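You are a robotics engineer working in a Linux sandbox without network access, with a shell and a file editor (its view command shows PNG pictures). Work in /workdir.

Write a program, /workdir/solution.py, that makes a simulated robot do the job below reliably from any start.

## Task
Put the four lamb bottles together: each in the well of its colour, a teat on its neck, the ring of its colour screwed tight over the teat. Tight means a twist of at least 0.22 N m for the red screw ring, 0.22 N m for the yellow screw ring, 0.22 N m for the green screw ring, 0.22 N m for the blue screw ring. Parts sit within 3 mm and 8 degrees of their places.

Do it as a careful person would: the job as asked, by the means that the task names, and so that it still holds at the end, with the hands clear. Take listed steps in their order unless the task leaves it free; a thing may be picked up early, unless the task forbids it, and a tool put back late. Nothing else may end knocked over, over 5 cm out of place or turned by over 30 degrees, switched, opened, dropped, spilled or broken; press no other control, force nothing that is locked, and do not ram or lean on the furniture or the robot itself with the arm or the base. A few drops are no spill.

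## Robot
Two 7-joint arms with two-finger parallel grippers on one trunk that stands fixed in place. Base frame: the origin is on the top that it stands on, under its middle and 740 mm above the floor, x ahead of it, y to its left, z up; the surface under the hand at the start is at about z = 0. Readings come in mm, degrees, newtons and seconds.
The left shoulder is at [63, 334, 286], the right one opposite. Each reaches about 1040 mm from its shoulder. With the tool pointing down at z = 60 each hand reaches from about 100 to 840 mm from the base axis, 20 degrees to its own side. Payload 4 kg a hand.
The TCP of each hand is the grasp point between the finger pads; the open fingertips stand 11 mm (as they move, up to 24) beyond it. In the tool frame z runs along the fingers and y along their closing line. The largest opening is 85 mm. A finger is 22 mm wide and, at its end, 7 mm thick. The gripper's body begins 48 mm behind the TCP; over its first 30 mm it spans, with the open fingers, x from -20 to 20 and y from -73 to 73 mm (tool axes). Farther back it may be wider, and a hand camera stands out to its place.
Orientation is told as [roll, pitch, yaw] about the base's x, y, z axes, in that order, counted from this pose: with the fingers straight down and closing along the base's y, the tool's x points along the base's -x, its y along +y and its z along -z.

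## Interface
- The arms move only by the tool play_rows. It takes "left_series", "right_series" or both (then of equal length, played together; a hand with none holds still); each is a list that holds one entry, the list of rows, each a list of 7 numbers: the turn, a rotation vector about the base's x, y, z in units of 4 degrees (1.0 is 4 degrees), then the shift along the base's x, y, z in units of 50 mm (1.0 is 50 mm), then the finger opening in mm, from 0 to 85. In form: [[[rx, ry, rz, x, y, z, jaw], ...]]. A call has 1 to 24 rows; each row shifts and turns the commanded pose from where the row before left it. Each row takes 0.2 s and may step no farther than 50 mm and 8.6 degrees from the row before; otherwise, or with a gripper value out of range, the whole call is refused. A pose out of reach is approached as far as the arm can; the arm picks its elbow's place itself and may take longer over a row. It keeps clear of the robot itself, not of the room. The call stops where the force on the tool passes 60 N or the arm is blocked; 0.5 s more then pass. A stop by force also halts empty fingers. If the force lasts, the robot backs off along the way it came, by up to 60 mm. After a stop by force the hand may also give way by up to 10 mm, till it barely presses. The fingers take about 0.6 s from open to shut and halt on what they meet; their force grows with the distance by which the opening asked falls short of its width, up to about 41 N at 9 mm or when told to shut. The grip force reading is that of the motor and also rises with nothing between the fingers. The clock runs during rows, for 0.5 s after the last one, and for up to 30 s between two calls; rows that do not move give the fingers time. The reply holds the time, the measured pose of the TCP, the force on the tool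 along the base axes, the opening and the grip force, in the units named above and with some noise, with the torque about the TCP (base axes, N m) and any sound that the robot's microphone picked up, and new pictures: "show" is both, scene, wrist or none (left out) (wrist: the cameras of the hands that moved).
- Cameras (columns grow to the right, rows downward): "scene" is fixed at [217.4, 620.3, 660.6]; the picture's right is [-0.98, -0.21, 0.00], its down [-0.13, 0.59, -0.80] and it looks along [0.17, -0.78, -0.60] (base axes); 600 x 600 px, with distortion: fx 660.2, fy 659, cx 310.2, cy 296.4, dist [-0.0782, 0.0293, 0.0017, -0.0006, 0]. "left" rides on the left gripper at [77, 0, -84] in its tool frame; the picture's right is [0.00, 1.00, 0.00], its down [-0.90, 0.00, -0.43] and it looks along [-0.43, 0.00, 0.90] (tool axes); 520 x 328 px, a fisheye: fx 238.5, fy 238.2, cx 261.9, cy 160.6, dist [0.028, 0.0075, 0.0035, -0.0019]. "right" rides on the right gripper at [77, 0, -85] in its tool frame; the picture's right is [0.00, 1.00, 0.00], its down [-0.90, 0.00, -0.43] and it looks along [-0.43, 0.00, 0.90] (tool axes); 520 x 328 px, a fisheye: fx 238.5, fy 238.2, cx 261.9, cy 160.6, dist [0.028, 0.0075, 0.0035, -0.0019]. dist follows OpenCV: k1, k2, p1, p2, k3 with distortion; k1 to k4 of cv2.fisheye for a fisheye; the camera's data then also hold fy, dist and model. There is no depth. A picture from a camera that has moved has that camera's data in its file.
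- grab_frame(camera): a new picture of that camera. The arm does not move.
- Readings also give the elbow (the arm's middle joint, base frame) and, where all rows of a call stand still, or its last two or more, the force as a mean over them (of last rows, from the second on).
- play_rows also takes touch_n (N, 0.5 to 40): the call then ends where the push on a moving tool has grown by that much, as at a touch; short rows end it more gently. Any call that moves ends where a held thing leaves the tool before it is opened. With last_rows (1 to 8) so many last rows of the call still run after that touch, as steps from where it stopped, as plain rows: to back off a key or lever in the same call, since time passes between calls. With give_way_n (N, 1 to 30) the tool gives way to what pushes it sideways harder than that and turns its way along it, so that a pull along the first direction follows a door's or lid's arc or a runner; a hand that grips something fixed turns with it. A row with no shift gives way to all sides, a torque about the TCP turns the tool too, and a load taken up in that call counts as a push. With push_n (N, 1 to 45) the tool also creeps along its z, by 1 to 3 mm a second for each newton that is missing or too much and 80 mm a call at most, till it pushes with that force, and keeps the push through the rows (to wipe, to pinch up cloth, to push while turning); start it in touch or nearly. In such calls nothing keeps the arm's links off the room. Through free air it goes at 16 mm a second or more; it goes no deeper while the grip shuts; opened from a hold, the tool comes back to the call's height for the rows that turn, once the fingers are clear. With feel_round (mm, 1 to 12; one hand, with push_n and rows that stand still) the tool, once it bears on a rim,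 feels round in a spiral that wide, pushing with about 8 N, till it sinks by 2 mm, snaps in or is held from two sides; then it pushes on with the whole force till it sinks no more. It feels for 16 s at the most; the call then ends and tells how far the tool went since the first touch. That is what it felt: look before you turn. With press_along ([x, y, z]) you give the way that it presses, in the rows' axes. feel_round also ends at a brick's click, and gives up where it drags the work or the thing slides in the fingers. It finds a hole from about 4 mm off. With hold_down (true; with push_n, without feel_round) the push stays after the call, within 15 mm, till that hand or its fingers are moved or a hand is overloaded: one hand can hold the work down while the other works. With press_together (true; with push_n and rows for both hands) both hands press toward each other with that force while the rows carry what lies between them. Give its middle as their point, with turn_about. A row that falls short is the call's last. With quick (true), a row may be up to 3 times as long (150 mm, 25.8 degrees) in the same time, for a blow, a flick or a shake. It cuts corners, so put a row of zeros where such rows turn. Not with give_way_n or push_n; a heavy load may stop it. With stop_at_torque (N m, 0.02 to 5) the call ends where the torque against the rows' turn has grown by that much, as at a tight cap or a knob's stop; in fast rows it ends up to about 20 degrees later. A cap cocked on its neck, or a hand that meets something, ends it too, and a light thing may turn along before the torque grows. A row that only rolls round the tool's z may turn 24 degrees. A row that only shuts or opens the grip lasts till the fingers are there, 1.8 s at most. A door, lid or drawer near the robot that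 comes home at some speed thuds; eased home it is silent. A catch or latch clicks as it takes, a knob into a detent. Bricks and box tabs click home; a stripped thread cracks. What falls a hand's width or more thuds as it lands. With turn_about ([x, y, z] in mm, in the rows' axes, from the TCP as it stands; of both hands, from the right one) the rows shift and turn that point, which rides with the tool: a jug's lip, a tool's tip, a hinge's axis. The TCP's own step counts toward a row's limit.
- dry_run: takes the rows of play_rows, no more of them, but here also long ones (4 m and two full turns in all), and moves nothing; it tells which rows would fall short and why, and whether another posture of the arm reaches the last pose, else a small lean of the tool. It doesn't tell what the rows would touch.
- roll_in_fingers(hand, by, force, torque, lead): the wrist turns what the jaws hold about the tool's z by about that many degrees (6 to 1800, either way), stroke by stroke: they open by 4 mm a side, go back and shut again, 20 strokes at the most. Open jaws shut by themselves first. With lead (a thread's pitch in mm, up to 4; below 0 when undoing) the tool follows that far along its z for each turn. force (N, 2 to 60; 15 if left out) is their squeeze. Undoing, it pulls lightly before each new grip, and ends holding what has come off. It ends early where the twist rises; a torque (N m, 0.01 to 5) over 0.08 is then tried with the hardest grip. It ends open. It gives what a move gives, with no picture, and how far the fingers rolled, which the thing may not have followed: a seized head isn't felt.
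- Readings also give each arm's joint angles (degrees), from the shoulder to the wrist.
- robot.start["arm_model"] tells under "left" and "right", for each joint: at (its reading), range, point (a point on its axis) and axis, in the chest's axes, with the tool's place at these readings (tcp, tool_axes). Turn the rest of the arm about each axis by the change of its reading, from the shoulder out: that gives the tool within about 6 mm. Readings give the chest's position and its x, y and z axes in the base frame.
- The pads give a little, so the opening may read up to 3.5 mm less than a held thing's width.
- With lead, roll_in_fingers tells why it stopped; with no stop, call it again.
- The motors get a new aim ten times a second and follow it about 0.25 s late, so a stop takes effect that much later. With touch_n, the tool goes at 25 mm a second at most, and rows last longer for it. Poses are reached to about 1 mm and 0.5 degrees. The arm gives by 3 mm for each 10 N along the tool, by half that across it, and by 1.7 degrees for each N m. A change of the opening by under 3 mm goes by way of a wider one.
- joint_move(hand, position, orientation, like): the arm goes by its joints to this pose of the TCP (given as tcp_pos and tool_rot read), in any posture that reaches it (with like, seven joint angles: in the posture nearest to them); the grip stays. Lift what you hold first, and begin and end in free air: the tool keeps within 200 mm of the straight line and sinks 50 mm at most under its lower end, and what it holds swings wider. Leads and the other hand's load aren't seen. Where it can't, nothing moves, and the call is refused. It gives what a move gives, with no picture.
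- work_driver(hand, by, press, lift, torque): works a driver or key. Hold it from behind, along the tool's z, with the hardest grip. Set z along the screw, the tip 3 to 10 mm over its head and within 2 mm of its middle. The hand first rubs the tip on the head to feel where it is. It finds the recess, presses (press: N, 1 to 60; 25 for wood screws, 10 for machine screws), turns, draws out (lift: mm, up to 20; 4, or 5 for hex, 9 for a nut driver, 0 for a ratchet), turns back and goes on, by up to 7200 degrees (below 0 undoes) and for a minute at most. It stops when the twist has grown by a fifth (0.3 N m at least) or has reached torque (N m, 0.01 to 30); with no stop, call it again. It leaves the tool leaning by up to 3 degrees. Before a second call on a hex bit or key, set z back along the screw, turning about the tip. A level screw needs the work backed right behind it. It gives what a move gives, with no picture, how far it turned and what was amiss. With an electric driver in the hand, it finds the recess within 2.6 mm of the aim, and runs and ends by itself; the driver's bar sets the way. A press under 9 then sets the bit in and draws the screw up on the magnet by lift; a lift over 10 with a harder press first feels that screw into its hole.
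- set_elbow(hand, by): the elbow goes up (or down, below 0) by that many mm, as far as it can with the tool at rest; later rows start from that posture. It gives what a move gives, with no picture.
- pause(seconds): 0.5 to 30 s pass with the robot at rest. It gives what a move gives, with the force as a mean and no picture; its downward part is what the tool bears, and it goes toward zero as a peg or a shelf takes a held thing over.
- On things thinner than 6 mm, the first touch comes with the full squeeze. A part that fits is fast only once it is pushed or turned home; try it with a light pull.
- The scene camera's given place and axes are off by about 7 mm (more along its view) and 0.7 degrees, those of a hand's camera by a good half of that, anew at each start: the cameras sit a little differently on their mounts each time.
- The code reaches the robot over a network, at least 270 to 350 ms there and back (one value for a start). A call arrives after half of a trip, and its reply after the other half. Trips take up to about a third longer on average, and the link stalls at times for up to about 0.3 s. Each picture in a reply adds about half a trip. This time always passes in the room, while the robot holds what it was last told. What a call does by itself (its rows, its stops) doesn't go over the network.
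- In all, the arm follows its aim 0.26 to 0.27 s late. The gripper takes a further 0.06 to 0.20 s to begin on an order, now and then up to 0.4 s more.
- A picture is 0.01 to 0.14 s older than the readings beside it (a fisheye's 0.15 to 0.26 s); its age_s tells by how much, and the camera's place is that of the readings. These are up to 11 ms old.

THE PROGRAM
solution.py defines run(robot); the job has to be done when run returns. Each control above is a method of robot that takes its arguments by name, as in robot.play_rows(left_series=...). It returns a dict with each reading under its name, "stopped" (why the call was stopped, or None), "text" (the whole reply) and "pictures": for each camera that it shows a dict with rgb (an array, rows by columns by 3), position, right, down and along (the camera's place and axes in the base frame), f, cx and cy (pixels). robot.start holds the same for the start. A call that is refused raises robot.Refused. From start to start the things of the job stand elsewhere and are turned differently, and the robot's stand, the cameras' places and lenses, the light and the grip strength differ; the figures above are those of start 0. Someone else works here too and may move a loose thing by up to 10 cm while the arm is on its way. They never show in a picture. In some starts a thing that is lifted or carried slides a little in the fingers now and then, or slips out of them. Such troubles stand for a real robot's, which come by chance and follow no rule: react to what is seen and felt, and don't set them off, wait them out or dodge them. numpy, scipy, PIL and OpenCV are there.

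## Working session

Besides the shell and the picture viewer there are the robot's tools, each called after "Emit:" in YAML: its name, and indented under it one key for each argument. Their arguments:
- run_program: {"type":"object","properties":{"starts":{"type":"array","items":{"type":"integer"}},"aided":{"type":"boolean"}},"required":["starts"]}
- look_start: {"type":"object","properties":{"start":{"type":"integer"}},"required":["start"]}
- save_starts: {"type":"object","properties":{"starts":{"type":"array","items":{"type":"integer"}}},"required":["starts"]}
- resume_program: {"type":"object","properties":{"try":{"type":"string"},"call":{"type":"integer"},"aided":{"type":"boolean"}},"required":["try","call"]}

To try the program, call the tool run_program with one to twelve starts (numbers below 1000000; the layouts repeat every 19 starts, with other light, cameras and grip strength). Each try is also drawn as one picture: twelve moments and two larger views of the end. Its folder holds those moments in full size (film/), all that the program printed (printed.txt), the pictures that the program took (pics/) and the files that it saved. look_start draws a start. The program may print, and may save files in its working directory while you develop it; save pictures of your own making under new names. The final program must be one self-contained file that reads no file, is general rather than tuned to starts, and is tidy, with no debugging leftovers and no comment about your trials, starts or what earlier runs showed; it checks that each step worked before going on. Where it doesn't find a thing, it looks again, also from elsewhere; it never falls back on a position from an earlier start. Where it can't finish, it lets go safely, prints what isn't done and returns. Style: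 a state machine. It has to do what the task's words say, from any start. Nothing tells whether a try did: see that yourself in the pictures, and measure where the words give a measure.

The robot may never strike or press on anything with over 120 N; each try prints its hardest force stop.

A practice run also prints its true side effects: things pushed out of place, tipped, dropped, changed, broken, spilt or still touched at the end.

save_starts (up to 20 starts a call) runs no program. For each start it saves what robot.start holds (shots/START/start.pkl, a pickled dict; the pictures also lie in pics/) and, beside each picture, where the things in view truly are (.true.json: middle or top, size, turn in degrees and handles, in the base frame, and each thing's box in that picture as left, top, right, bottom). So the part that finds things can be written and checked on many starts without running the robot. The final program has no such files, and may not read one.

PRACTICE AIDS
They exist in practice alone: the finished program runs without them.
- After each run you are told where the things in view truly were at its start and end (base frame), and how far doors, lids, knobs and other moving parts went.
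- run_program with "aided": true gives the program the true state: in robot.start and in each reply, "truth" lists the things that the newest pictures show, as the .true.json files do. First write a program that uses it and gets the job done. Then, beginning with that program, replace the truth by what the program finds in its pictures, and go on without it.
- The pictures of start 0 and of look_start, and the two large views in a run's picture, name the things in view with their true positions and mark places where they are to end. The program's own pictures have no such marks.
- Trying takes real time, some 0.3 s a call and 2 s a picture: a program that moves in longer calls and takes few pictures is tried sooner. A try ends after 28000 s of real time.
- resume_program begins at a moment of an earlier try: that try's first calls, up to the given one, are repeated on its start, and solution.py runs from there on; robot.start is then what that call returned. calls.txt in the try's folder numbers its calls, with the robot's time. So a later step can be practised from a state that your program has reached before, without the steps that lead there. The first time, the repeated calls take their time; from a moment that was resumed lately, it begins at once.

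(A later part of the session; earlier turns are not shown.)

View /workdir/tmp/a.png

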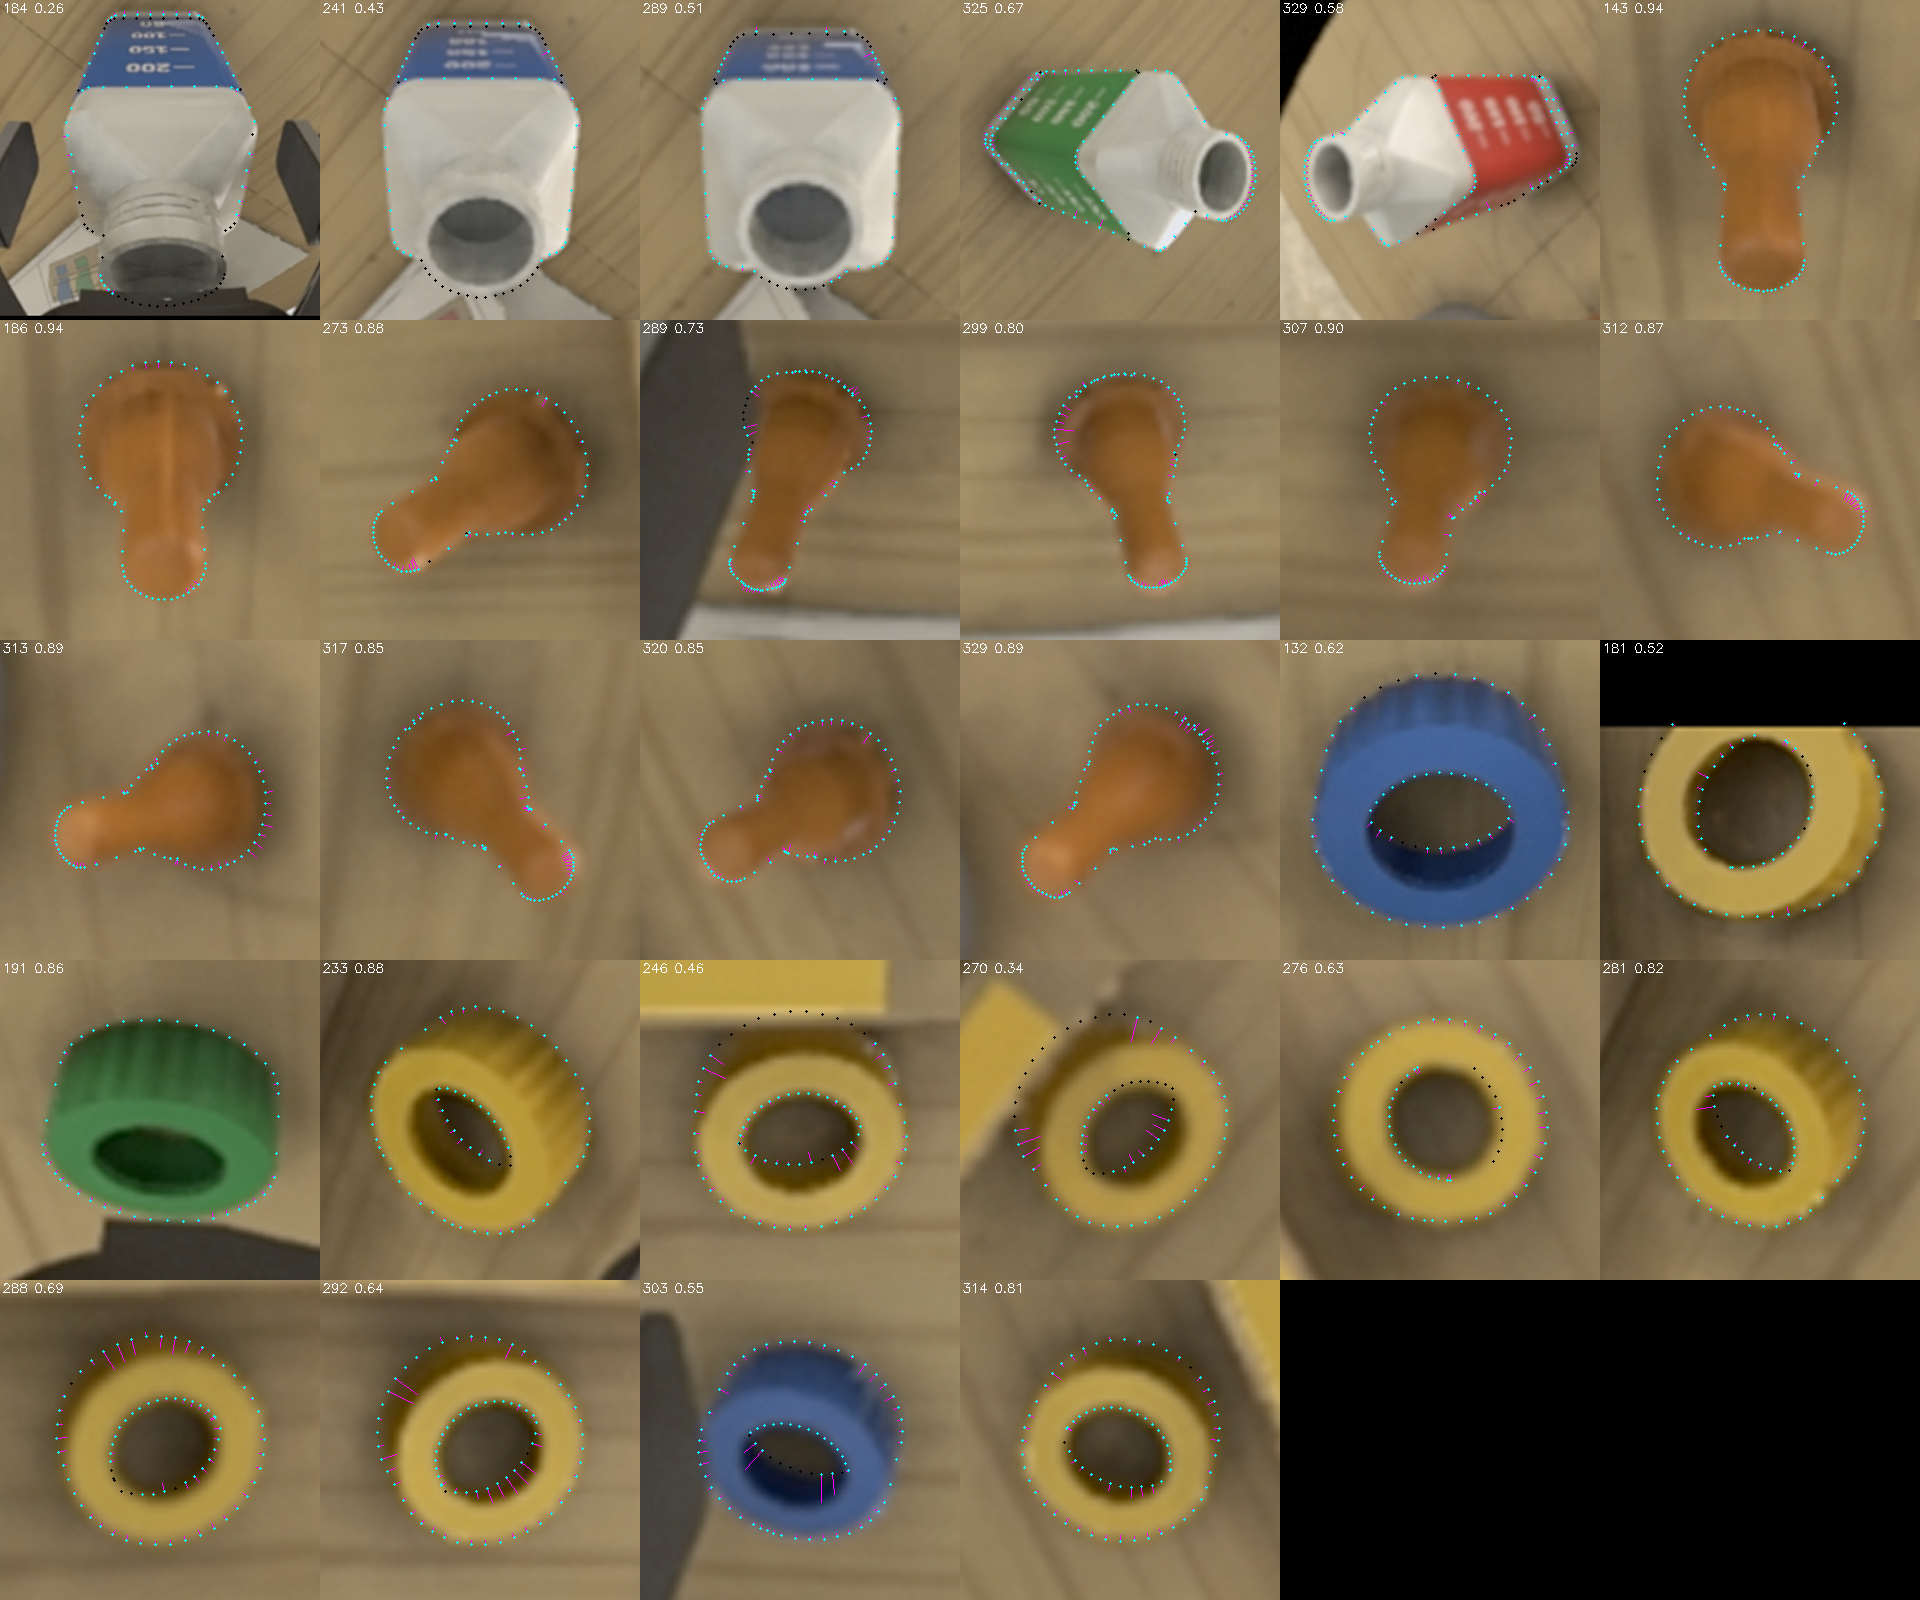

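```bash
cd /workdir && ls -la . src dev runs shots | head -120
```

```text
.:
total 48
drwxr-xr-x  9 agent agent 4096 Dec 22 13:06 .
drwxr-xr-x 22 root  root  4096 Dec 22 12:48 ..
drwxr-xr-x  2 agent agent 4096 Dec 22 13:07 dev
drwxr-xr-x  2 agent agent 4096 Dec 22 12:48 pics
drwxr-xr-x  7 agent agent 4096 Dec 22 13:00 runs
drwxr-xr-x 21 agent agent 4096 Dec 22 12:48 shots
-rw-r--r--  1 agent agent 5431 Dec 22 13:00 solution.py
drwxr-xr-x  2 agent agent 4096 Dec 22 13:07 src
drwxr-xr-x  3 agent agent 4096 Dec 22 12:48 start0
drwxr-xr-x  2 agent agent 4096 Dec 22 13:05 tmp

dev:
total 104
drwxr-xr-x 2 agent agent  4096 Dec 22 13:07 .
drwxr-xr-x 9 agent agent  4096 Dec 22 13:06 ..
-rw-r--r-- 1 agent agent  3240 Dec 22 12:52 ba1.py
-rw-r--r-- 1 agent agent  3239 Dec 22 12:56 ba2.py
-rw-r--r-- 1 agent agent  3281 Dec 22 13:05 ba3.py
-rw-r--r-- 1 agent agent   321 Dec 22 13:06 build.sh
-rw-r--r-- 1 agent agent  1081 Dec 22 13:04 c1.py
-rw-r--r-- 1 agent agent   827 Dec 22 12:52 mont.py
-rw-r--r-- 1 agent agent   815 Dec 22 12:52 o1.py
-rw-r--r-- 1 agent agent  1125 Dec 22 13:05 o2.py
-rw-r--r-- 1 agent agent   138 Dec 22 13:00 pr.sh
-rw-r--r-- 1 agent agent 16838 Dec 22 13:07 sol.py
-rw-r--r-- 1 agent agent   531 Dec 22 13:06 t1.py
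-rw-r--r-- 1 agent agent  1196 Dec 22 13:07 t2.py
-rw-r--r-- 1 agent agent  1659 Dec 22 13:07 util.py
-rw-r--r-- 1 agent agent  1335 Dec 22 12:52 vis0.py
-rw-r--r-- 1 agent agent  1703 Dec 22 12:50 x1.py
-rw-r--r-- 1 agent agent  2917 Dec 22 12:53 x2.py
-rw-r--r-- 1 agent agent  1803 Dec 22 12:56 x3.py
-rw-r--r-- 1 agent agent   823 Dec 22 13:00 x4.py
-rw-r--r-- 1 agent agent  4608 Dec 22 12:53 xlib.py

runs:
total 28
drwxr-xr-x 7 agent agent 4096 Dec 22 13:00 .
drwxr-xr-x 9 agent agent 4096 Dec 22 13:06 ..
drwxr-xr-x 3 agent agent 4096 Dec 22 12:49 002_start4
drwxr-xr-x 4 agent agent 4096 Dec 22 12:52 003_start4
drwxr-xr-x 4 agent agent 4096 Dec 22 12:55 004_start4
drwxr-xr-x 4 agent agent 4096 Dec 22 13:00 005_start4
drwxr-xr-x 4 agent agent 4096 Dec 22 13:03 006_start4

shots:
total 84
drwxr-xr-x 21 agent agent 4096 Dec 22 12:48 .
drwxr-xr-x  9 agent agent 4096 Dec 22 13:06 ..
drwxr-xr-x  3 agent agent 4096 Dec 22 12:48 0
drwxr-xr-x  3 agent agent 4096 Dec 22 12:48 1
drwxr-xr-x  3 agent agent 4096 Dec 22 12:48 10
drwxr-xr-x  3 agent agent 4096 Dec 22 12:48 11
drwxr-xr-x  3 agent agent 4096 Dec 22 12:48 12
drwxr-xr-x  3 agent agent 4096 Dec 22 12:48 13
drwxr-xr-x  3 agent agent 4096 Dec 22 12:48 14
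drwxr-xr-x  3 agent agent 4096 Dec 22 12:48 15
drwxr-xr-x  3 agent agent 4096 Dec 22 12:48 16
drwxr-xr-x  3 agent agent 4096 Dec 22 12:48 17
drwxr-xr-x  3 agent agent 4096 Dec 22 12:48 18
drwxr-xr-x  3 agent agent 4096 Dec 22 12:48 2
drwxr-xr-x  3 agent agent 4096 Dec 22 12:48 3
drwxr-xr-x  3 agent agent 4096 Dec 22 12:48 4
drwxr-xr-x  3 agent agent 4096 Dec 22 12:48 5
drwxr-xr-x  3 agent agent 4096 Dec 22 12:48 6
drwxr-xr-x  3 agent agent 4096 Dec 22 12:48 7
drwxr-xr-x  3 agent agent 4096 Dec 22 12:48 8
drwxr-xr-x  3 agent agent 4096 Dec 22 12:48 9

src:
total 28
drwxr-xr-x 2 agent agent 4096 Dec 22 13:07 .
drwxr-xr-x 9 agent agent 4096 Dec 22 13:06 ..
-rw-r--r-- 1 agent agent 2690 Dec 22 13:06 00_head.py
-rw-r--r-- 1 agent agent 6266 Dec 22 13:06 10_view.py
-rw-r--r-- 1 agent agent 7878 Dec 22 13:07 20_shape.py
```

```bash
cd /workdir && cat src/00_head.py src/10_view.py src/20_shape.py
```

```text
"""Puts four lamb bottles together: bottles into their wells, teats on, rings screwed tight.

Units are millimetres, degrees, newtons and newton metres. A pose is a 4x4 matrix, in the base
frame unless its name says otherwise. A part's own frame has its origin in the middle of its foot
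and z up its axis. The file runs from the bottom layer to the top one: geometry, seeing,
the model of the workplace, planning, the arms, and last the state machine that does the job.
"""
import itertools
from dataclasses import dataclass, field

import cv2
import numpy as np
from scipy.ndimage import map_coordinates
from scipy.optimize import least_squares
from scipy.spatial.transform import Rotation

HANDS = ("left", "right")
OTHER, RED, YELLOW, GREEN, BLUE, ORANGE, WOOD, PALE, DARK = range(9)
COLOUR_NAMES = {RED: "red", YELLOW: "yellow", GREEN: "green", BLUE: "blue"}
COLOURS = tuple(COLOUR_NAMES)

RACK_HALF = np.array([180.0, 49.0])
RACK_TOP = 50.2
WELL_PITCH = 88.0
WELL_FLOOR = 10.0
MARK_HALF = np.array([24.0, 7.0])
MARK_OFFSET = 38.2


# ---------------------------------------------------------------------------------------------
# Geometry
# ---------------------------------------------------------------------------------------------

def shift(x=0.0, y=0.0, z=0.0):
    pose = np.eye(4)
    pose[:3, 3] = x, y, z
    return pose


def turn(x=0.0, y=0.0, z=0.0):
    """The turn by a rotation vector."""
    pose = np.eye(4)
    pose[:3, :3] = cv2.Rodrigues(np.radians([float(x), float(y), float(z)]))[0]
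    return pose


def flat_pose(x, y, yaw, z=0.0):
    return shift(x, y, z) @ turn(z=yaw)


def nudge(step):
    """The pose made of a shift (three numbers) and a rotation vector (three more)."""
    return shift(*step[:3]) @ turn(*step[3:])


def inverse(pose):
    result = np.eye(4)
    result[:3, :3] = pose[:3, :3].T
    result[:3, 3] = -pose[:3, 3] @ pose[:3, :3]
    return result


def moved(pose, points):
    return np.asarray(points, float) @ pose[:3, :3].T + pose[:3, 3]


def turn_between(first, second):
    """The rotation vector, in the base's axes, that takes the first pose's axes to the second's."""
    return Rotation.from_matrix(second[:3, :3] @ first[:3, :3].T).as_rotvec(degrees=True)


def length(vectors):
    return np.linalg.norm(vectors, axis=-1)


def unit(vectors):
    return vectors / (length(vectors)[..., None] + 1e-12)


def apart(first, second):
    return float(length(first[:3, 3] - second[:3, 3]))


def heading(vector):
    return float(np.degrees(np.arctan2(vector[1], vector[0])))


def tilt_of(pose):
    return float(np.degrees(np.arccos(np.clip(pose[2, 2], -1, 1))))


def wrapped(angle):
    return (angle + 180.0) % 360.0 - 180.0
# ---------------------------------------------------------------------------------------------
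# Pictures
# ---------------------------------------------------------------------------------------------

WOOD_RGB = np.array([120.0, 99.0, 65.0], np.float32)


def hue_saturation_value(rgb):
    hsv = cv2.cvtColor(rgb / np.float32(255), cv2.COLOR_RGB2HSV)
    return (hsv[..., 0] + 40) % 360 - 40, hsv[..., 1], hsv[..., 2]


def balanced(rgb):
    """Takes out a camera's brightness and colour cast, going by the wood of the bench."""
    rgb = rgb.astype(np.float32)
    for low_hue, high_hue in ((28, 48), (33, 42)):
        sample = np.ascontiguousarray(rgb[::3, ::3])
        hue, saturation, value = hue_saturation_value(sample)
        wood = (hue > low_hue) & (hue < high_hue) & (abs(saturation - 0.47) < 0.12) & (value > 0.15)
        if wood.sum() > 200:
            rgb = rgb * (WOOD_RGB / np.median(sample[wood], axis=0))
    return rgb


def colour_classes(rgb):
    hue, saturation, value = hue_saturation_value(cv2.GaussianBlur(rgb, (0, 0), 0.6))
    classes = np.full(hue.shape, OTHER, np.uint8)
    classes[saturation < 0.28] = PALE
    classes[(saturation < 0.36) & (value < 0.24) | (value < 0.07)] = DARK
    for name, low_hue, high_hue, least_saturation, least_value in (
            (WOOD, 30, 44, 0.36, 0.1), (RED, -20, 15, 0.5, 0.1), (ORANGE, 15, 33, 0.59, 0.1),
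            (YELLOW, 37.5, 58, 0.61, 0.15), (GREEN, 85, 170, 0.3, 0.1), (BLUE, 195, 250, 0.3, 0.12)):
        classes[(hue >= low_hue) & (hue < high_hue) & (saturation > least_saturation)
                & (value > least_value)] = name
    return classes


class Camera:
    """What has been learnt about a camera: its true pose relative to the pose that it reports."""

    def __init__(self, name):
        self.name = name
        self.error = np.zeros(6)
        self.calibrated = False


class View:
    """One picture with its colour classes and the camera model that goes with it."""

    def __init__(self, picture, camera):
        self.camera = camera
        self.rgb = balanced(np.asarray(picture["rgb"]))
        self.classes = colour_classes(self.rgb)
        self.reported = shift(*picture["position"])
        axes = np.array([picture["right"], picture["down"], picture["along"]]).T
        self.reported[:3, :3] = Rotation.from_matrix(axes).as_matrix()
        self.focal = np.array([picture["f"], picture.get("fy", picture["f"])])
        self.centre = np.array([picture["cx"], picture["cy"]])
        self.fisheye = picture.get("model") == "fisheye"
        self.distortion = np.r_[picture.get("dist", []), np.zeros(5)][:5]

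    @property
    def pose(self):
        return self.reported @ nudge(self.camera.error)

    def _bend(self, local):
        """Where directions in the camera's frame land, in units of the focal length."""
        k = self.distortion
        if self.fisheye:
            radius = length(local[..., :2]) + 1e-9
            angle = np.minimum(np.arctan2(radius, local[..., 2]), 1.5)
            return local[..., :2] * (angle * np.polyval([*k[3::-1], 1], angle ** 2) / radius)[..., None]
        plane = np.clip(local[..., :2] / np.maximum(local[..., 2:], 1e-3), -1.5, 1.5)
        square = (plane ** 2).sum(-1, keepdims=True)
        skew = k[[3, 2]]
        return (plane * (np.polyval([k[4], k[1], k[0], 1], square) + 2 * (plane @ skew)[..., None])
                + square * skew)

    def project(self, points):
        return self._bend(moved(inverse(self.pose), points)) * self.focal + self.centre

    def rays(self, pixels):
        wanted = (np.asarray(pixels, float) - self.centre) / self.focal
        guess = wanted
        for _ in range(6):
            size = length(guess)[..., None] + 1e-9
            local = np.concatenate([guess, size / np.tan(size) if self.fisheye else size / size], -1)
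            guess = guess + wanted - self._bend(local)
        return unit(local) @ self.pose[:3, :3].T

    def on_level(self, pixels, height):
        """The points at this height that the pixels show."""
        eye, rays = self.pose[:3, 3], self.rays(pixels)
        return eye + rays * ((height - eye[2]) / np.minimum(rays[..., 2:], -0.02))

    def class_at(self, pixels):
        """Colour classes at pixels; beyond the picture's edge it is dark, like a finger."""
        column, row = np.rint(pixels[..., 0]).astype(int), np.rint(pixels[..., 1]).astype(int)
        rows, columns = self.classes.shape
        within = (column >= 0) & (column < columns) & (row >= 0) & (row < rows)
        return np.where(within, self.classes[row.clip(0, rows - 1), column.clip(0, columns - 1)], DARK)

    def blobs(self, colour):
        """The middle and the area of each patch of a colour."""
        mask = cv2.morphologyEx((self.classes == colour).astype(np.uint8), cv2.MORPH_OPEN,
                                cv2.getStructuringElement(cv2.MORPH_CROSS, (3, 3)))
        _, _, stats, middles = cv2.connectedComponentsWithStats(mask, connectivity=4)
        return [(middle, area) for middle, area in zip(middles[1:], stats[1:, 4]) if area >= 14]

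    def find_edges(self, colour, pixels, normals, reach):
        """Looks along each normal for where the colour ends: (found, offset in pixels)."""
        steps = np.arange(-reach - 1.5, reach + 1.6, 0.5)
        inside = self.class_at(pixels[:, None] + steps[:, None] * normals[:, None]) == colour
        ends = (inside[:, :-5] & inside[:, 1:-4] & inside[:, 2:-3]
                & ~inside[:, 3:-2] & ~inside[:, 4:-1] & ~inside[:, 5:])
        places = steps[2:-3] + 0.25
        rough = places[np.argmin(np.where(ends, abs(places), np.inf), axis=1)]
        fine = np.arange(-2.5, 2.6, 0.5)
        line = pixels[:, None] + (rough[:, None] + fine)[..., None] * normals[:, None]
        profile = np.stack([map_coordinates(self.rgb[..., channel], [line[..., 1], line[..., 0]],
                                            order=1, mode="nearest") for channel in range(3)], -1)
        change = unit(profile[:, -1] - profile[:, 0])
        slope = np.einsum("nsc,nc->ns", np.diff(profile, axis=1), change)
        weight = np.maximum(slope - 0.4 * slope.max(axis=1, keepdims=True), 1e-9)
        return ends.any(axis=1), rough + weight @ (fine[:-1] + 0.25) / weight.sum(axis=1)
# ---------------------------------------------------------------------------------------------
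# The parts' shapes, and fitting them to pictures
# ---------------------------------------------------------------------------------------------

SECTORS = 40


def circle(radius, height):
    angles = np.arange(SECTORS) * 2 * np.pi / SECTORS
    return np.c_[radius * np.cos(angles), radius * np.sin(angles), np.full(SECTORS, height)]


def rounded_square(half, corner, height):
    flat = half - corner
    arc = np.radians([0.0, 22.5, 45.0, 67.5, 90.0])
    quarter = np.r_[half + 1j * flat * np.array([0, 1, 2]) / 3, flat * (1 + 1j) + corner * np.exp(1j * arc),
                    flat * np.array([2, 1]) / 3 + 1j * half]
    points = np.concatenate([quarter * 1j ** side for side in range(4)])
    return np.c_[points.real, points.imag, np.full(SECTORS, height)]


class Mesh:
    """A surface spanned between cross-sections; it is white but for the painted bands."""

    def __init__(self, sections, painted_bands=None):
        self.points = np.concatenate(sections)
        index = np.arange(len(self.points)).reshape(-1, SECTORS)
        beside = np.roll(index, -1, axis=1)
        self.faces = np.stack([index[:-1], beside[:-1], beside[1:], index[1:]], -1).reshape(-1, 4)
        corners = self.points[self.faces]
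        self.middles = corners.mean(axis=1)
        self.normals = np.cross(corners[:, 2] - corners[:, 0], corners[:, 3] - corners[:, 1])
        band = np.arange(len(self.faces)) // SECTORS
        self.painted = np.isin(band, band if painted_bands is None else painted_bands)
        upright = np.stack([index[:-1], index[1:], index[:-1], np.roll(index[:-1], 1, axis=1)], -1)
        level = np.stack([index[1:-1], beside[1:-1], index[:-2], index[1:-1]], -1)
        edges = np.concatenate([upright.reshape(-1, 4), level.reshape(-1, 4)])
        self.edge_ends, self.edge_faces = edges[:, :2], edges[:, 2:]


def bottle_mesh():
    body = [rounded_square(26.0, 6.0, height) for height in (2.0, *np.linspace(8.0, 82.0, 8), 94.0)]
    shoulder = [(body[-1] + circle(14.2, 110.0)) / 2]
    neck = [circle(14.2, height) for height in (110.0, 119.0, 128.0)]
    return Mesh([circle(0.1, 0.0), rounded_square(24.0, 5.0, 0.0), *body, *shoulder, *neck, circle(0.1, 128.0)],
                painted_bands=list(range(3, 10)))


def turned_mesh(*profile):
    return Mesh([circle(radius, height) for radius, height in profile])


@dataclass(frozen=True, eq=False)
class Kind:
    name: str
    mesh: Mesh
    radius: float
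    height: float


BOTTLE = Kind("bottle", bottle_mesh(), 26.0, 128.0)
TEAT = Kind("teat", turned_mesh((0.1, 0), (10.5, 0), (10.5, 6), (15, 6), (15, 8.4), (10.3, 8.4), (10.3, 15), (10.3, 21),
                                (8.2, 27), (6, 32.5), (6, 39), (6, 46), (6, 52.4), (4, 54.4), (0.1, 54.4)), 15.0, 54.4)
RING = Kind("ring", turned_mesh((12, 14.6), (15.6, 14.6), (15.6, 0), (20.4, 0), (20.4, 8), (20.4, 16.4), (19.4, 17.4),
                                (12, 17.4), (12, 14.6)), 20.4, 17.4)


class Drawing:
    """How a part in a given pose would look in a view, were nothing in front of it."""

    SCALE = 3

    def __init__(self, view, kind, colour, pose):
        self.view, self.mesh, self.colour = view, kind.mesh, colour
        self.pixels = view.project(moved(pose, self.mesh.points)).clip(-100, 700)
        to_eye = moved(inverse(pose), view.pose[:3, 3]) - self.mesh.middles
        facing = (to_eye * self.mesh.normals).sum(axis=1) > 0
        self.shown = np.where(facing, np.where(self.mesh.painted, colour, PALE), OTHER)
        self.corner = np.floor(self.pixels.min(axis=0)) - 3
        size = (np.ceil(self.pixels.max(axis=0)) + 4 - self.corner).astype(int) * self.SCALE
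        self.image = np.zeros(size[::-1], np.uint8)
        polygons = np.rint((self.pixels - self.corner) * self.SCALE * 16).astype(np.int32)[self.mesh.faces]
        order = np.argsort(-length(to_eye))
        for face in order[facing[order]]:
            cv2.fillConvexPoly(self.image, polygons[face], int(self.shown[face]), shift=4)

    def _drawn_at(self, pixels):
        column, row = np.rint((pixels - self.corner) * self.SCALE).astype(int).T
        return self.image[row, column]

    def area(self, colour):
        """The pixels of the picture that would show this colour."""
        return np.argwhere(self.image[::self.SCALE, ::self.SCALE] == colour)[:, ::-1] + self.corner

    def share(self, observed=None):
        """The share of the part that the picture shows in its proper colours, or else in the given one."""
        hits = [self.view.class_at(self.area(colour)) == (colour if observed is None else observed)
                for colour in (self.colour, PALE)]
        return float(np.concatenate(hits + [[False]]).mean())

    def outline(self):
        """Visible borders of the colours: points of the part, their pixels, outward normals, colours."""
        sides = self.shown[self.mesh.edge_faces]
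        border = sides[:, 0] != sides[:, 1]
        ends = self.mesh.edge_ends[border]
        colours = np.where((sides[border] == self.colour).any(axis=1), self.colour, PALE)
        pixels = self.pixels[ends].mean(axis=1)
        normals = unit((self.pixels[ends[:, 1]] - self.pixels[ends[:, 0]])[:, ::-1] * [1, -1])
        ahead, behind = (self._drawn_at(pixels + side * normals) == colours for side in (0.7, -0.7))
        normals[ahead] *= -1
        visible = ahead != behind
        return self.mesh.points[ends].mean(axis=1)[visible], pixels[visible], normals[visible], colours[visible]

    def matched_outline(self, reach):
        """The outline's points, whether the picture has an edge near each, its pixel, its normal, its offset."""
        points, pixels, normals, colours = self.outline()
        found, offsets = np.zeros(len(points), bool), np.zeros(len(points))
        for colour in np.unique(colours):
            chosen = colours == colour
            found[chosen], offsets[chosen] = self.view.find_edges(colour, pixels[chosen], normals[chosen], reach)
        return points, found, pixels + offsets[:, None] * normals, normals, offsets

    def quality(self):
        """From 0 to 1: how well both the colours and the outline agree with the picture."""
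        _, found, _, _, offsets = self.matched_outline(2.0)
        return self.share() * float(np.append(found & (abs(offsets) < 1.3), False).mean())


def fit_pose(views, kind, colour, pose, freedom, frame=None, reaches=(7.0, 4.0, 2.5, 2.0)):
    """Moves a part from a guessed pose till its outline lies on the edges in the views.

    freedom says how far off the guess may be in each shift and each turn (0: not at all), in the
    given frame; if there is none, in the base's axes about the part's middle.
    """
    frame = shift(*moved(pose, [0, 0, kind.height / 2])) if frame is None else frame
    basis = np.diag(np.asarray(freedom, float))[np.flatnonzero(freedom)]
    part_in_frame = inverse(frame) @ pose

    def placed(values):
        return frame @ nudge(values @ basis) @ part_in_frame

    def misses(values):
        at = placed(values)
        return np.concatenate([((view.project(moved(at, points[found])) - edges[found]) * normals[found]).sum(axis=1)
                               for view, (points, found, edges, normals, _) in zip(views, matches)])

    values, identity = np.zeros(len(basis)), np.eye(len(basis))
    for reach in reaches:
        matches = [Drawing(view, kind, colour, placed(values)).matched_outline(reach) for view in views]
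        for _ in range(3):
            miss = misses(values)
            slopes = np.stack([(misses(values + 0.01 * step) - miss) / 0.01 for step in identity], -1)
            weighted = slopes.T / (1 + (miss / (0.3 * reach)) ** 2)
            values = values - np.linalg.solve(weighted @ slopes + identity, weighted @ miss + values)
    return placed(values)
```

```bash
cd /workdir && cat dev/util.py dev/mont.py dev/xlib.py dev/t2.py dev/build.sh dev/pr.sh
```

```text
import sys,pickle,json,glob,time; sys.path.insert(0,'/workdir/dev')
from sol import *
from mont import mont
np.set_printoptions(precision=2,suppress=True,linewidth=200)
PAL=np.array([[90,60,90],[0,0,255],[0,255,255],[0,200,0],[255,60,0],[0,128,255],[70,100,120],[230,230,230],[0,0,0]],np.uint8)
def bgr(v): return np.ascontiguousarray(v.rgb.clip(0,255).astype(np.uint8)[...,::-1])
def loadpics(run):
    log=pickle.load(open(f'runs/{run}/log.pkl','rb')); out=[]; last=None
    for n,k,r in log:
        if 'left_tcp_pos' in r: last=r
        for c,p in r['pictures'].items():
            p=dict(p); p['cam']=c; p['read']=last; p['truth']=r.get('truth'); out.append(p)
    return out
def shot(s):
    d=pickle.load(open(f'shots/{s}/start.pkl','rb')); th={}
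    for c in ['scene','left','right']:
        for t in json.load(open(f'shots/{s}/pics/000_{c}.true.json'))['things']: th[(t['name'],tuple(t['centre']))]=t
    return d,list(th.values())
def overlay(v,kind,colour,pose,size=300,text=''):
    d=Drawing(v,kind,colour,pose); pts,found,e,n,off=d.matched_outline(2.5); px=e-off[:,None]*n
    c=(d.pixels.min(0)+d.pixels.max(0))/2; w=np.ptp(d.pixels,axis=0).max()/2+10; s=size/(2*w)
    M=np.array([[s,0,-s*(c[0]-w)],[0,s,-s*(c[1]-w)]]); im=cv2.warpAffine(bgr(v),M,(size,size),flags=cv2.INTER_CUBIC)
    im=((im/255.)**.75*255).astype(np.uint8)
    for a,b,f in zip(px,e,found):
        A=tuple(np.rint((a-c+w)*s).astype(int).tolist());B=tuple(np.rint((b-c+w)*s).astype(int).tolist())
        if f: cv2.line(im,A,B,(255,0,255),1)
        cv2.circle(im,A,1,(255,255,0) if f else (0,0,0),-1)
    cv2.putText(im,text,(2,12),0,.42,(255,255,255),1)
    return im
import sys,glob,cv2,numpy as np,os
def mont(files,cols=3,scale=1.0,out='tmp/a.png',crop=None):
    ims=[]
    for f in files:
        im=cv2.imread(f) if isinstance(f,str) else f
        if crop: im=im[crop[1]:crop[3],crop[0]:crop[2]]
        im=cv2.resize(im,None,fx=scale,fy=scale,interpolation=cv2.INTER_CUBIC if scale>1 else cv2.INTER_AREA)
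        if isinstance(f,str): cv2.putText(im,os.path.basename(f)[:-4],(5,18),0,.6,(0,0,255),2)
        ims.append(im)
    H=max(i.shape[0] for i in ims);W=max(i.shape[1] for i in ims)
    ims=[cv2.copyMakeBorder(i,0,H-i.shape[0],0,W-i.shape[1],0) for i in ims]
    while len(ims)%cols: ims.append(ims[0]*0)
    cv2.imwrite(out,np.vstack([np.hstack(ims[i:i+cols]) for i in range(0,len(ims),cols)]))
if __name__=='__main__':
    mont(sys.argv[3:],int(sys.argv[1]),float(sys.argv[2]))
import numpy as np, pickle, time
from scipy.spatial.transform import Rotation as Rot
R0=np.diag([-1.,1.,-1.])
def rot(rpy): return Rot.from_euler('xyz',rpy,degrees=True).as_matrix()@R0
def rpy(R): return Rot.from_matrix(R@R0).as_euler('xyz',degrees=True)
def ori(yaw,pitch=0,roll=0):
    return Rot.from_euler('xyz',[roll,pitch,yaw],degrees=True).as_matrix()@R0
class Kin:
    def __init__(s,m,chest):
        s.at=np.radians(m['at']); s.rng=np.radians(m['range']); s.P=np.array(m['point'])+chest; s.A=np.array(m['axis']); s.A/=np.linalg.norm(s.A,axis=1)[:,None]
        s.tcp=np.array(m['tcp'])+chest; s.R=np.array(m['tool_axes']).T
    def fk(s,q):
        R=np.eye(3); t=np.zeros(3); P=[];A=[]
        Rs=Rot.from_rotvec(s.A*(q-s.at)[:,None]).as_matrix()
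        for i in range(7):
            P.append(R@s.P[i]+t);A.append(R@s.A[i])
            t=t+R@(s.P[i]-Rs[i]@s.P[i]); R=R@Rs[i]
        return R@s.tcp+t,R@s.R,np.array(P),np.array(A)
    def ik(s,p,R,q,fix3=True):
        q=np.array(q,float)
        for it in range(100):
            t,Rc,P,A=s.fk(q)
            e=np.r_[(p-t)/300,Rot.from_matrix(R@Rc.T).as_rotvec()]
            if np.linalg.norm(e)<1e-4: break
            J=np.vstack([np.cross(A,t-P).T/300,A.T])
            if fix3: J[:,2]=0
            d=J.T@np.linalg.solve(J@J.T+1e-3*np.eye(6),e)
            q+=d*min(1,0.4/np.abs(d).max())
        q=(q+np.pi)%(2*np.pi)-np.pi
        return q,np.linalg.norm(e)
class X:
    def __init__(s,robot):
        s.r=robot; s.last=robot.start; s.log=[('start',{},robot.start)]; s.jaw={h:robot.start[h+'_opening'] for h in('left','right')}
        for h in s.jaw: s.jaw[h]=min(85,s.jaw[h])
        if 'arm_model' in robot.start:
            s.kin={h:Kin(robot.start['arm_model'][h],np.array(robot.start['chest position'])) for h in('left','right')}
    def call(s,name,quiet=False,**k):
        t=time.time()
        try: r=getattr(s.r,name)(**k)
        except s.r.Refused as e:
            print('REFUSED',name,e); return None
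        s.log.append((name,k,r))
        if 'left_tcp_pos' in r: s.last=r
        if not quiet:
            h=k.get('hand') or ('left' if 'left_series' in k else 'right' if 'right_series' in k else None)
            if h and h+'_tcp_pos' in r: print(len(s.log)-1,name,h,'t',r['clock'],'rt %.1f'%(time.time()-t),r[h+'_tcp_pos'],r[h+'_tool_rot'],'F',r[h+'_force'],'M',r[h+'_moment'],'o',r[h+'_opening'],r[h+'_gripper_force'],'q',[round(a) for a in r[h+'_joint angles']],r['stopped'] or '', s.extra(r))
            else: print(len(s.log)-1,name,'rt %.1f'%(time.time()-t),s.extra(r))
        return r
    def extra(s,r):
        return ' | '.join(l for l in r['text'].split('\n') if not l.startswith(('left_','right_','chest','clock','pictures','left joints allow','right joints allow','taken')))
    def pose(s,h): return np.array(s.last[h+'_tcp_pos']),rot(s.last[h+'_tool_rot'])
    def rows(s,h,p=None,R=None,jaw=None,step=40,astep=8,still=0):
        p0,Ra=s.pose(h)
        d=np.zeros(3) if p is None else np.array(p)-p0
        w=np.zeros(3) if R is None else Rot.from_matrix(R@Ra.T).as_rotvec(degrees=True)
        n=max(1,int(np.ceil(max(np.linalg.norm(d)/step,np.linalg.norm(w)/astep))))
        if jaw is not None: s.jaw[h]=jaw
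        return [[*map(float,w/n/4),*map(float,d/n/50),float(s.jaw[h])]]*n+[[0,0,0,0,0,0,float(s.jaw[h])]]*still
    def move(s,h,p=None,R=None,jaw=None,step=40,astep=8,still=0,**k):
        rows=s.rows(h,p,R,jaw,step,astep,still)
        for i in range(0,len(rows),24):
            r=s.call('play_rows',**{h+'_series':[rows[i:i+24]]},**k)
            if r is None or r['stopped']: break
        return r
    def rel(s,h,d=(0,0,0),w=(0,0,0),n=1,jaw=None,still=0,**k):
        if jaw is not None: s.jaw[h]=jaw
        rows=[[*[a/n/4 for a in w],*[a/n/50 for a in d],float(s.jaw[h])]]*n+[[0,0,0,0,0,0,float(s.jaw[h])]]*still
        return s.call('play_rows',**{h+'_series':[rows]},**k)
    def jmove(s,h,p,R):
        k=s.kin[h]; b=k.P[0]; az=np.arctan2(p[1]-b[1],p[0]-b[0])
        q,e=k.ik(np.array(p,float),R,[az*k.A[0,2],.4,0,1.4,0,1.3,0])
        return s.call('joint_move',hand=h,position=[float(a) for a in p],orientation=[float(a) for a in rpy(R)],like=[float(a) for a in np.degrees(q)])
    def grab(s,c): return s.call('grab_frame',camera=c)
    def save(s): pickle.dump(s.log,open('log.pkl','wb'))
    def fine(s,h,p,R,n=2):
        for i in range(n): s.move(h,p,R,still=1)
    def tr(s,name,near=None):
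        for t in s.log[-1][2].get('truth',[]):
            if t['name']==name and (near is None or np.hypot(*(np.array(t['centre'][:2])-near[:2]))<60): print('    TRUTH',t)
from util import *
import sol
R=Camera('r');R.error=np.array(pickle.load(open('tmp/ba1.pkl','rb'))[1]); L=Camera('l'); L.error=np.array([-2.676,-2.935,1.209,-0.558,0.05,0.271])
V=[View(p,R) for p in loadpics('003_start4') if p['cam']=='right'][1:]+[View(p,L) for p in loadpics('004_start4') if p['cam']=='left'][1:10]
d,th=shot(4)
CN={v:k for k,v in COLOUR_NAMES.items()}
obs={}
for t in th:
    n=t['name'].split()
    if n[-1] not in('bottle','teat','ring'): continue
    kind={'bottle':BOTTLE,'teat':TEAT,'ring':RING}[n[-1]]; col=CN.get(n[0],ORANGE); T=flat_pose(*t['centre'][:2],t['yaw'])
    E=[]
    for i,v in enumerate(V):
        dist=apart(v.pose,T)
        if dist>330 or Drawing(v,kind,col,T).share()<.7: continue
        F=fit_pose([v],kind,col,T,[10,10,0,0,0,10*(kind is BOTTLE)]); q=Drawing(v,kind,col,F).quality()
        E.append(np.r_[F[:2,3]-T[:2,3],turn_between(T,F)[2],q]); obs.setdefault(kind,[]).append((dist,v,col,F,q,tuple(t['centre'])))
    if E: print(t['name'],len(E),np.mean(E,0),np.std(E,0))
ims=[]
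for k,o in obs.items():
    o.sort(key=lambda a:a[0])
    ims+=[overlay(v,k,c,F,320,'%d %.2f'%(d,q)) for d,v,c,F,q,_ in o[:24:2]]
if __name__=='__main__': mont(ims,6)
cd /workdir; python3 - "$@" <<'P'
import glob,sys
t="\n\n".join(open(f).read() for f in sorted(glob.glob('src/*.py')))
open('dev/sol.py','w').write(t)
if sys.argv[1:]==['final']: open('solution.py','w').write(t)
elif sys.argv[1:]: open('solution.py','w').write(t+"\n\n"+"\n".join(open(f).read() for f in sys.argv[1:]))
P
grep -v "^left_\|^right_\|^chest\|grab_frame\|^clock" runs/$1/printed.txt | cut -c1-${2:-330} | sed "s/'size': [^]]*],//; s/play_rows //"
```

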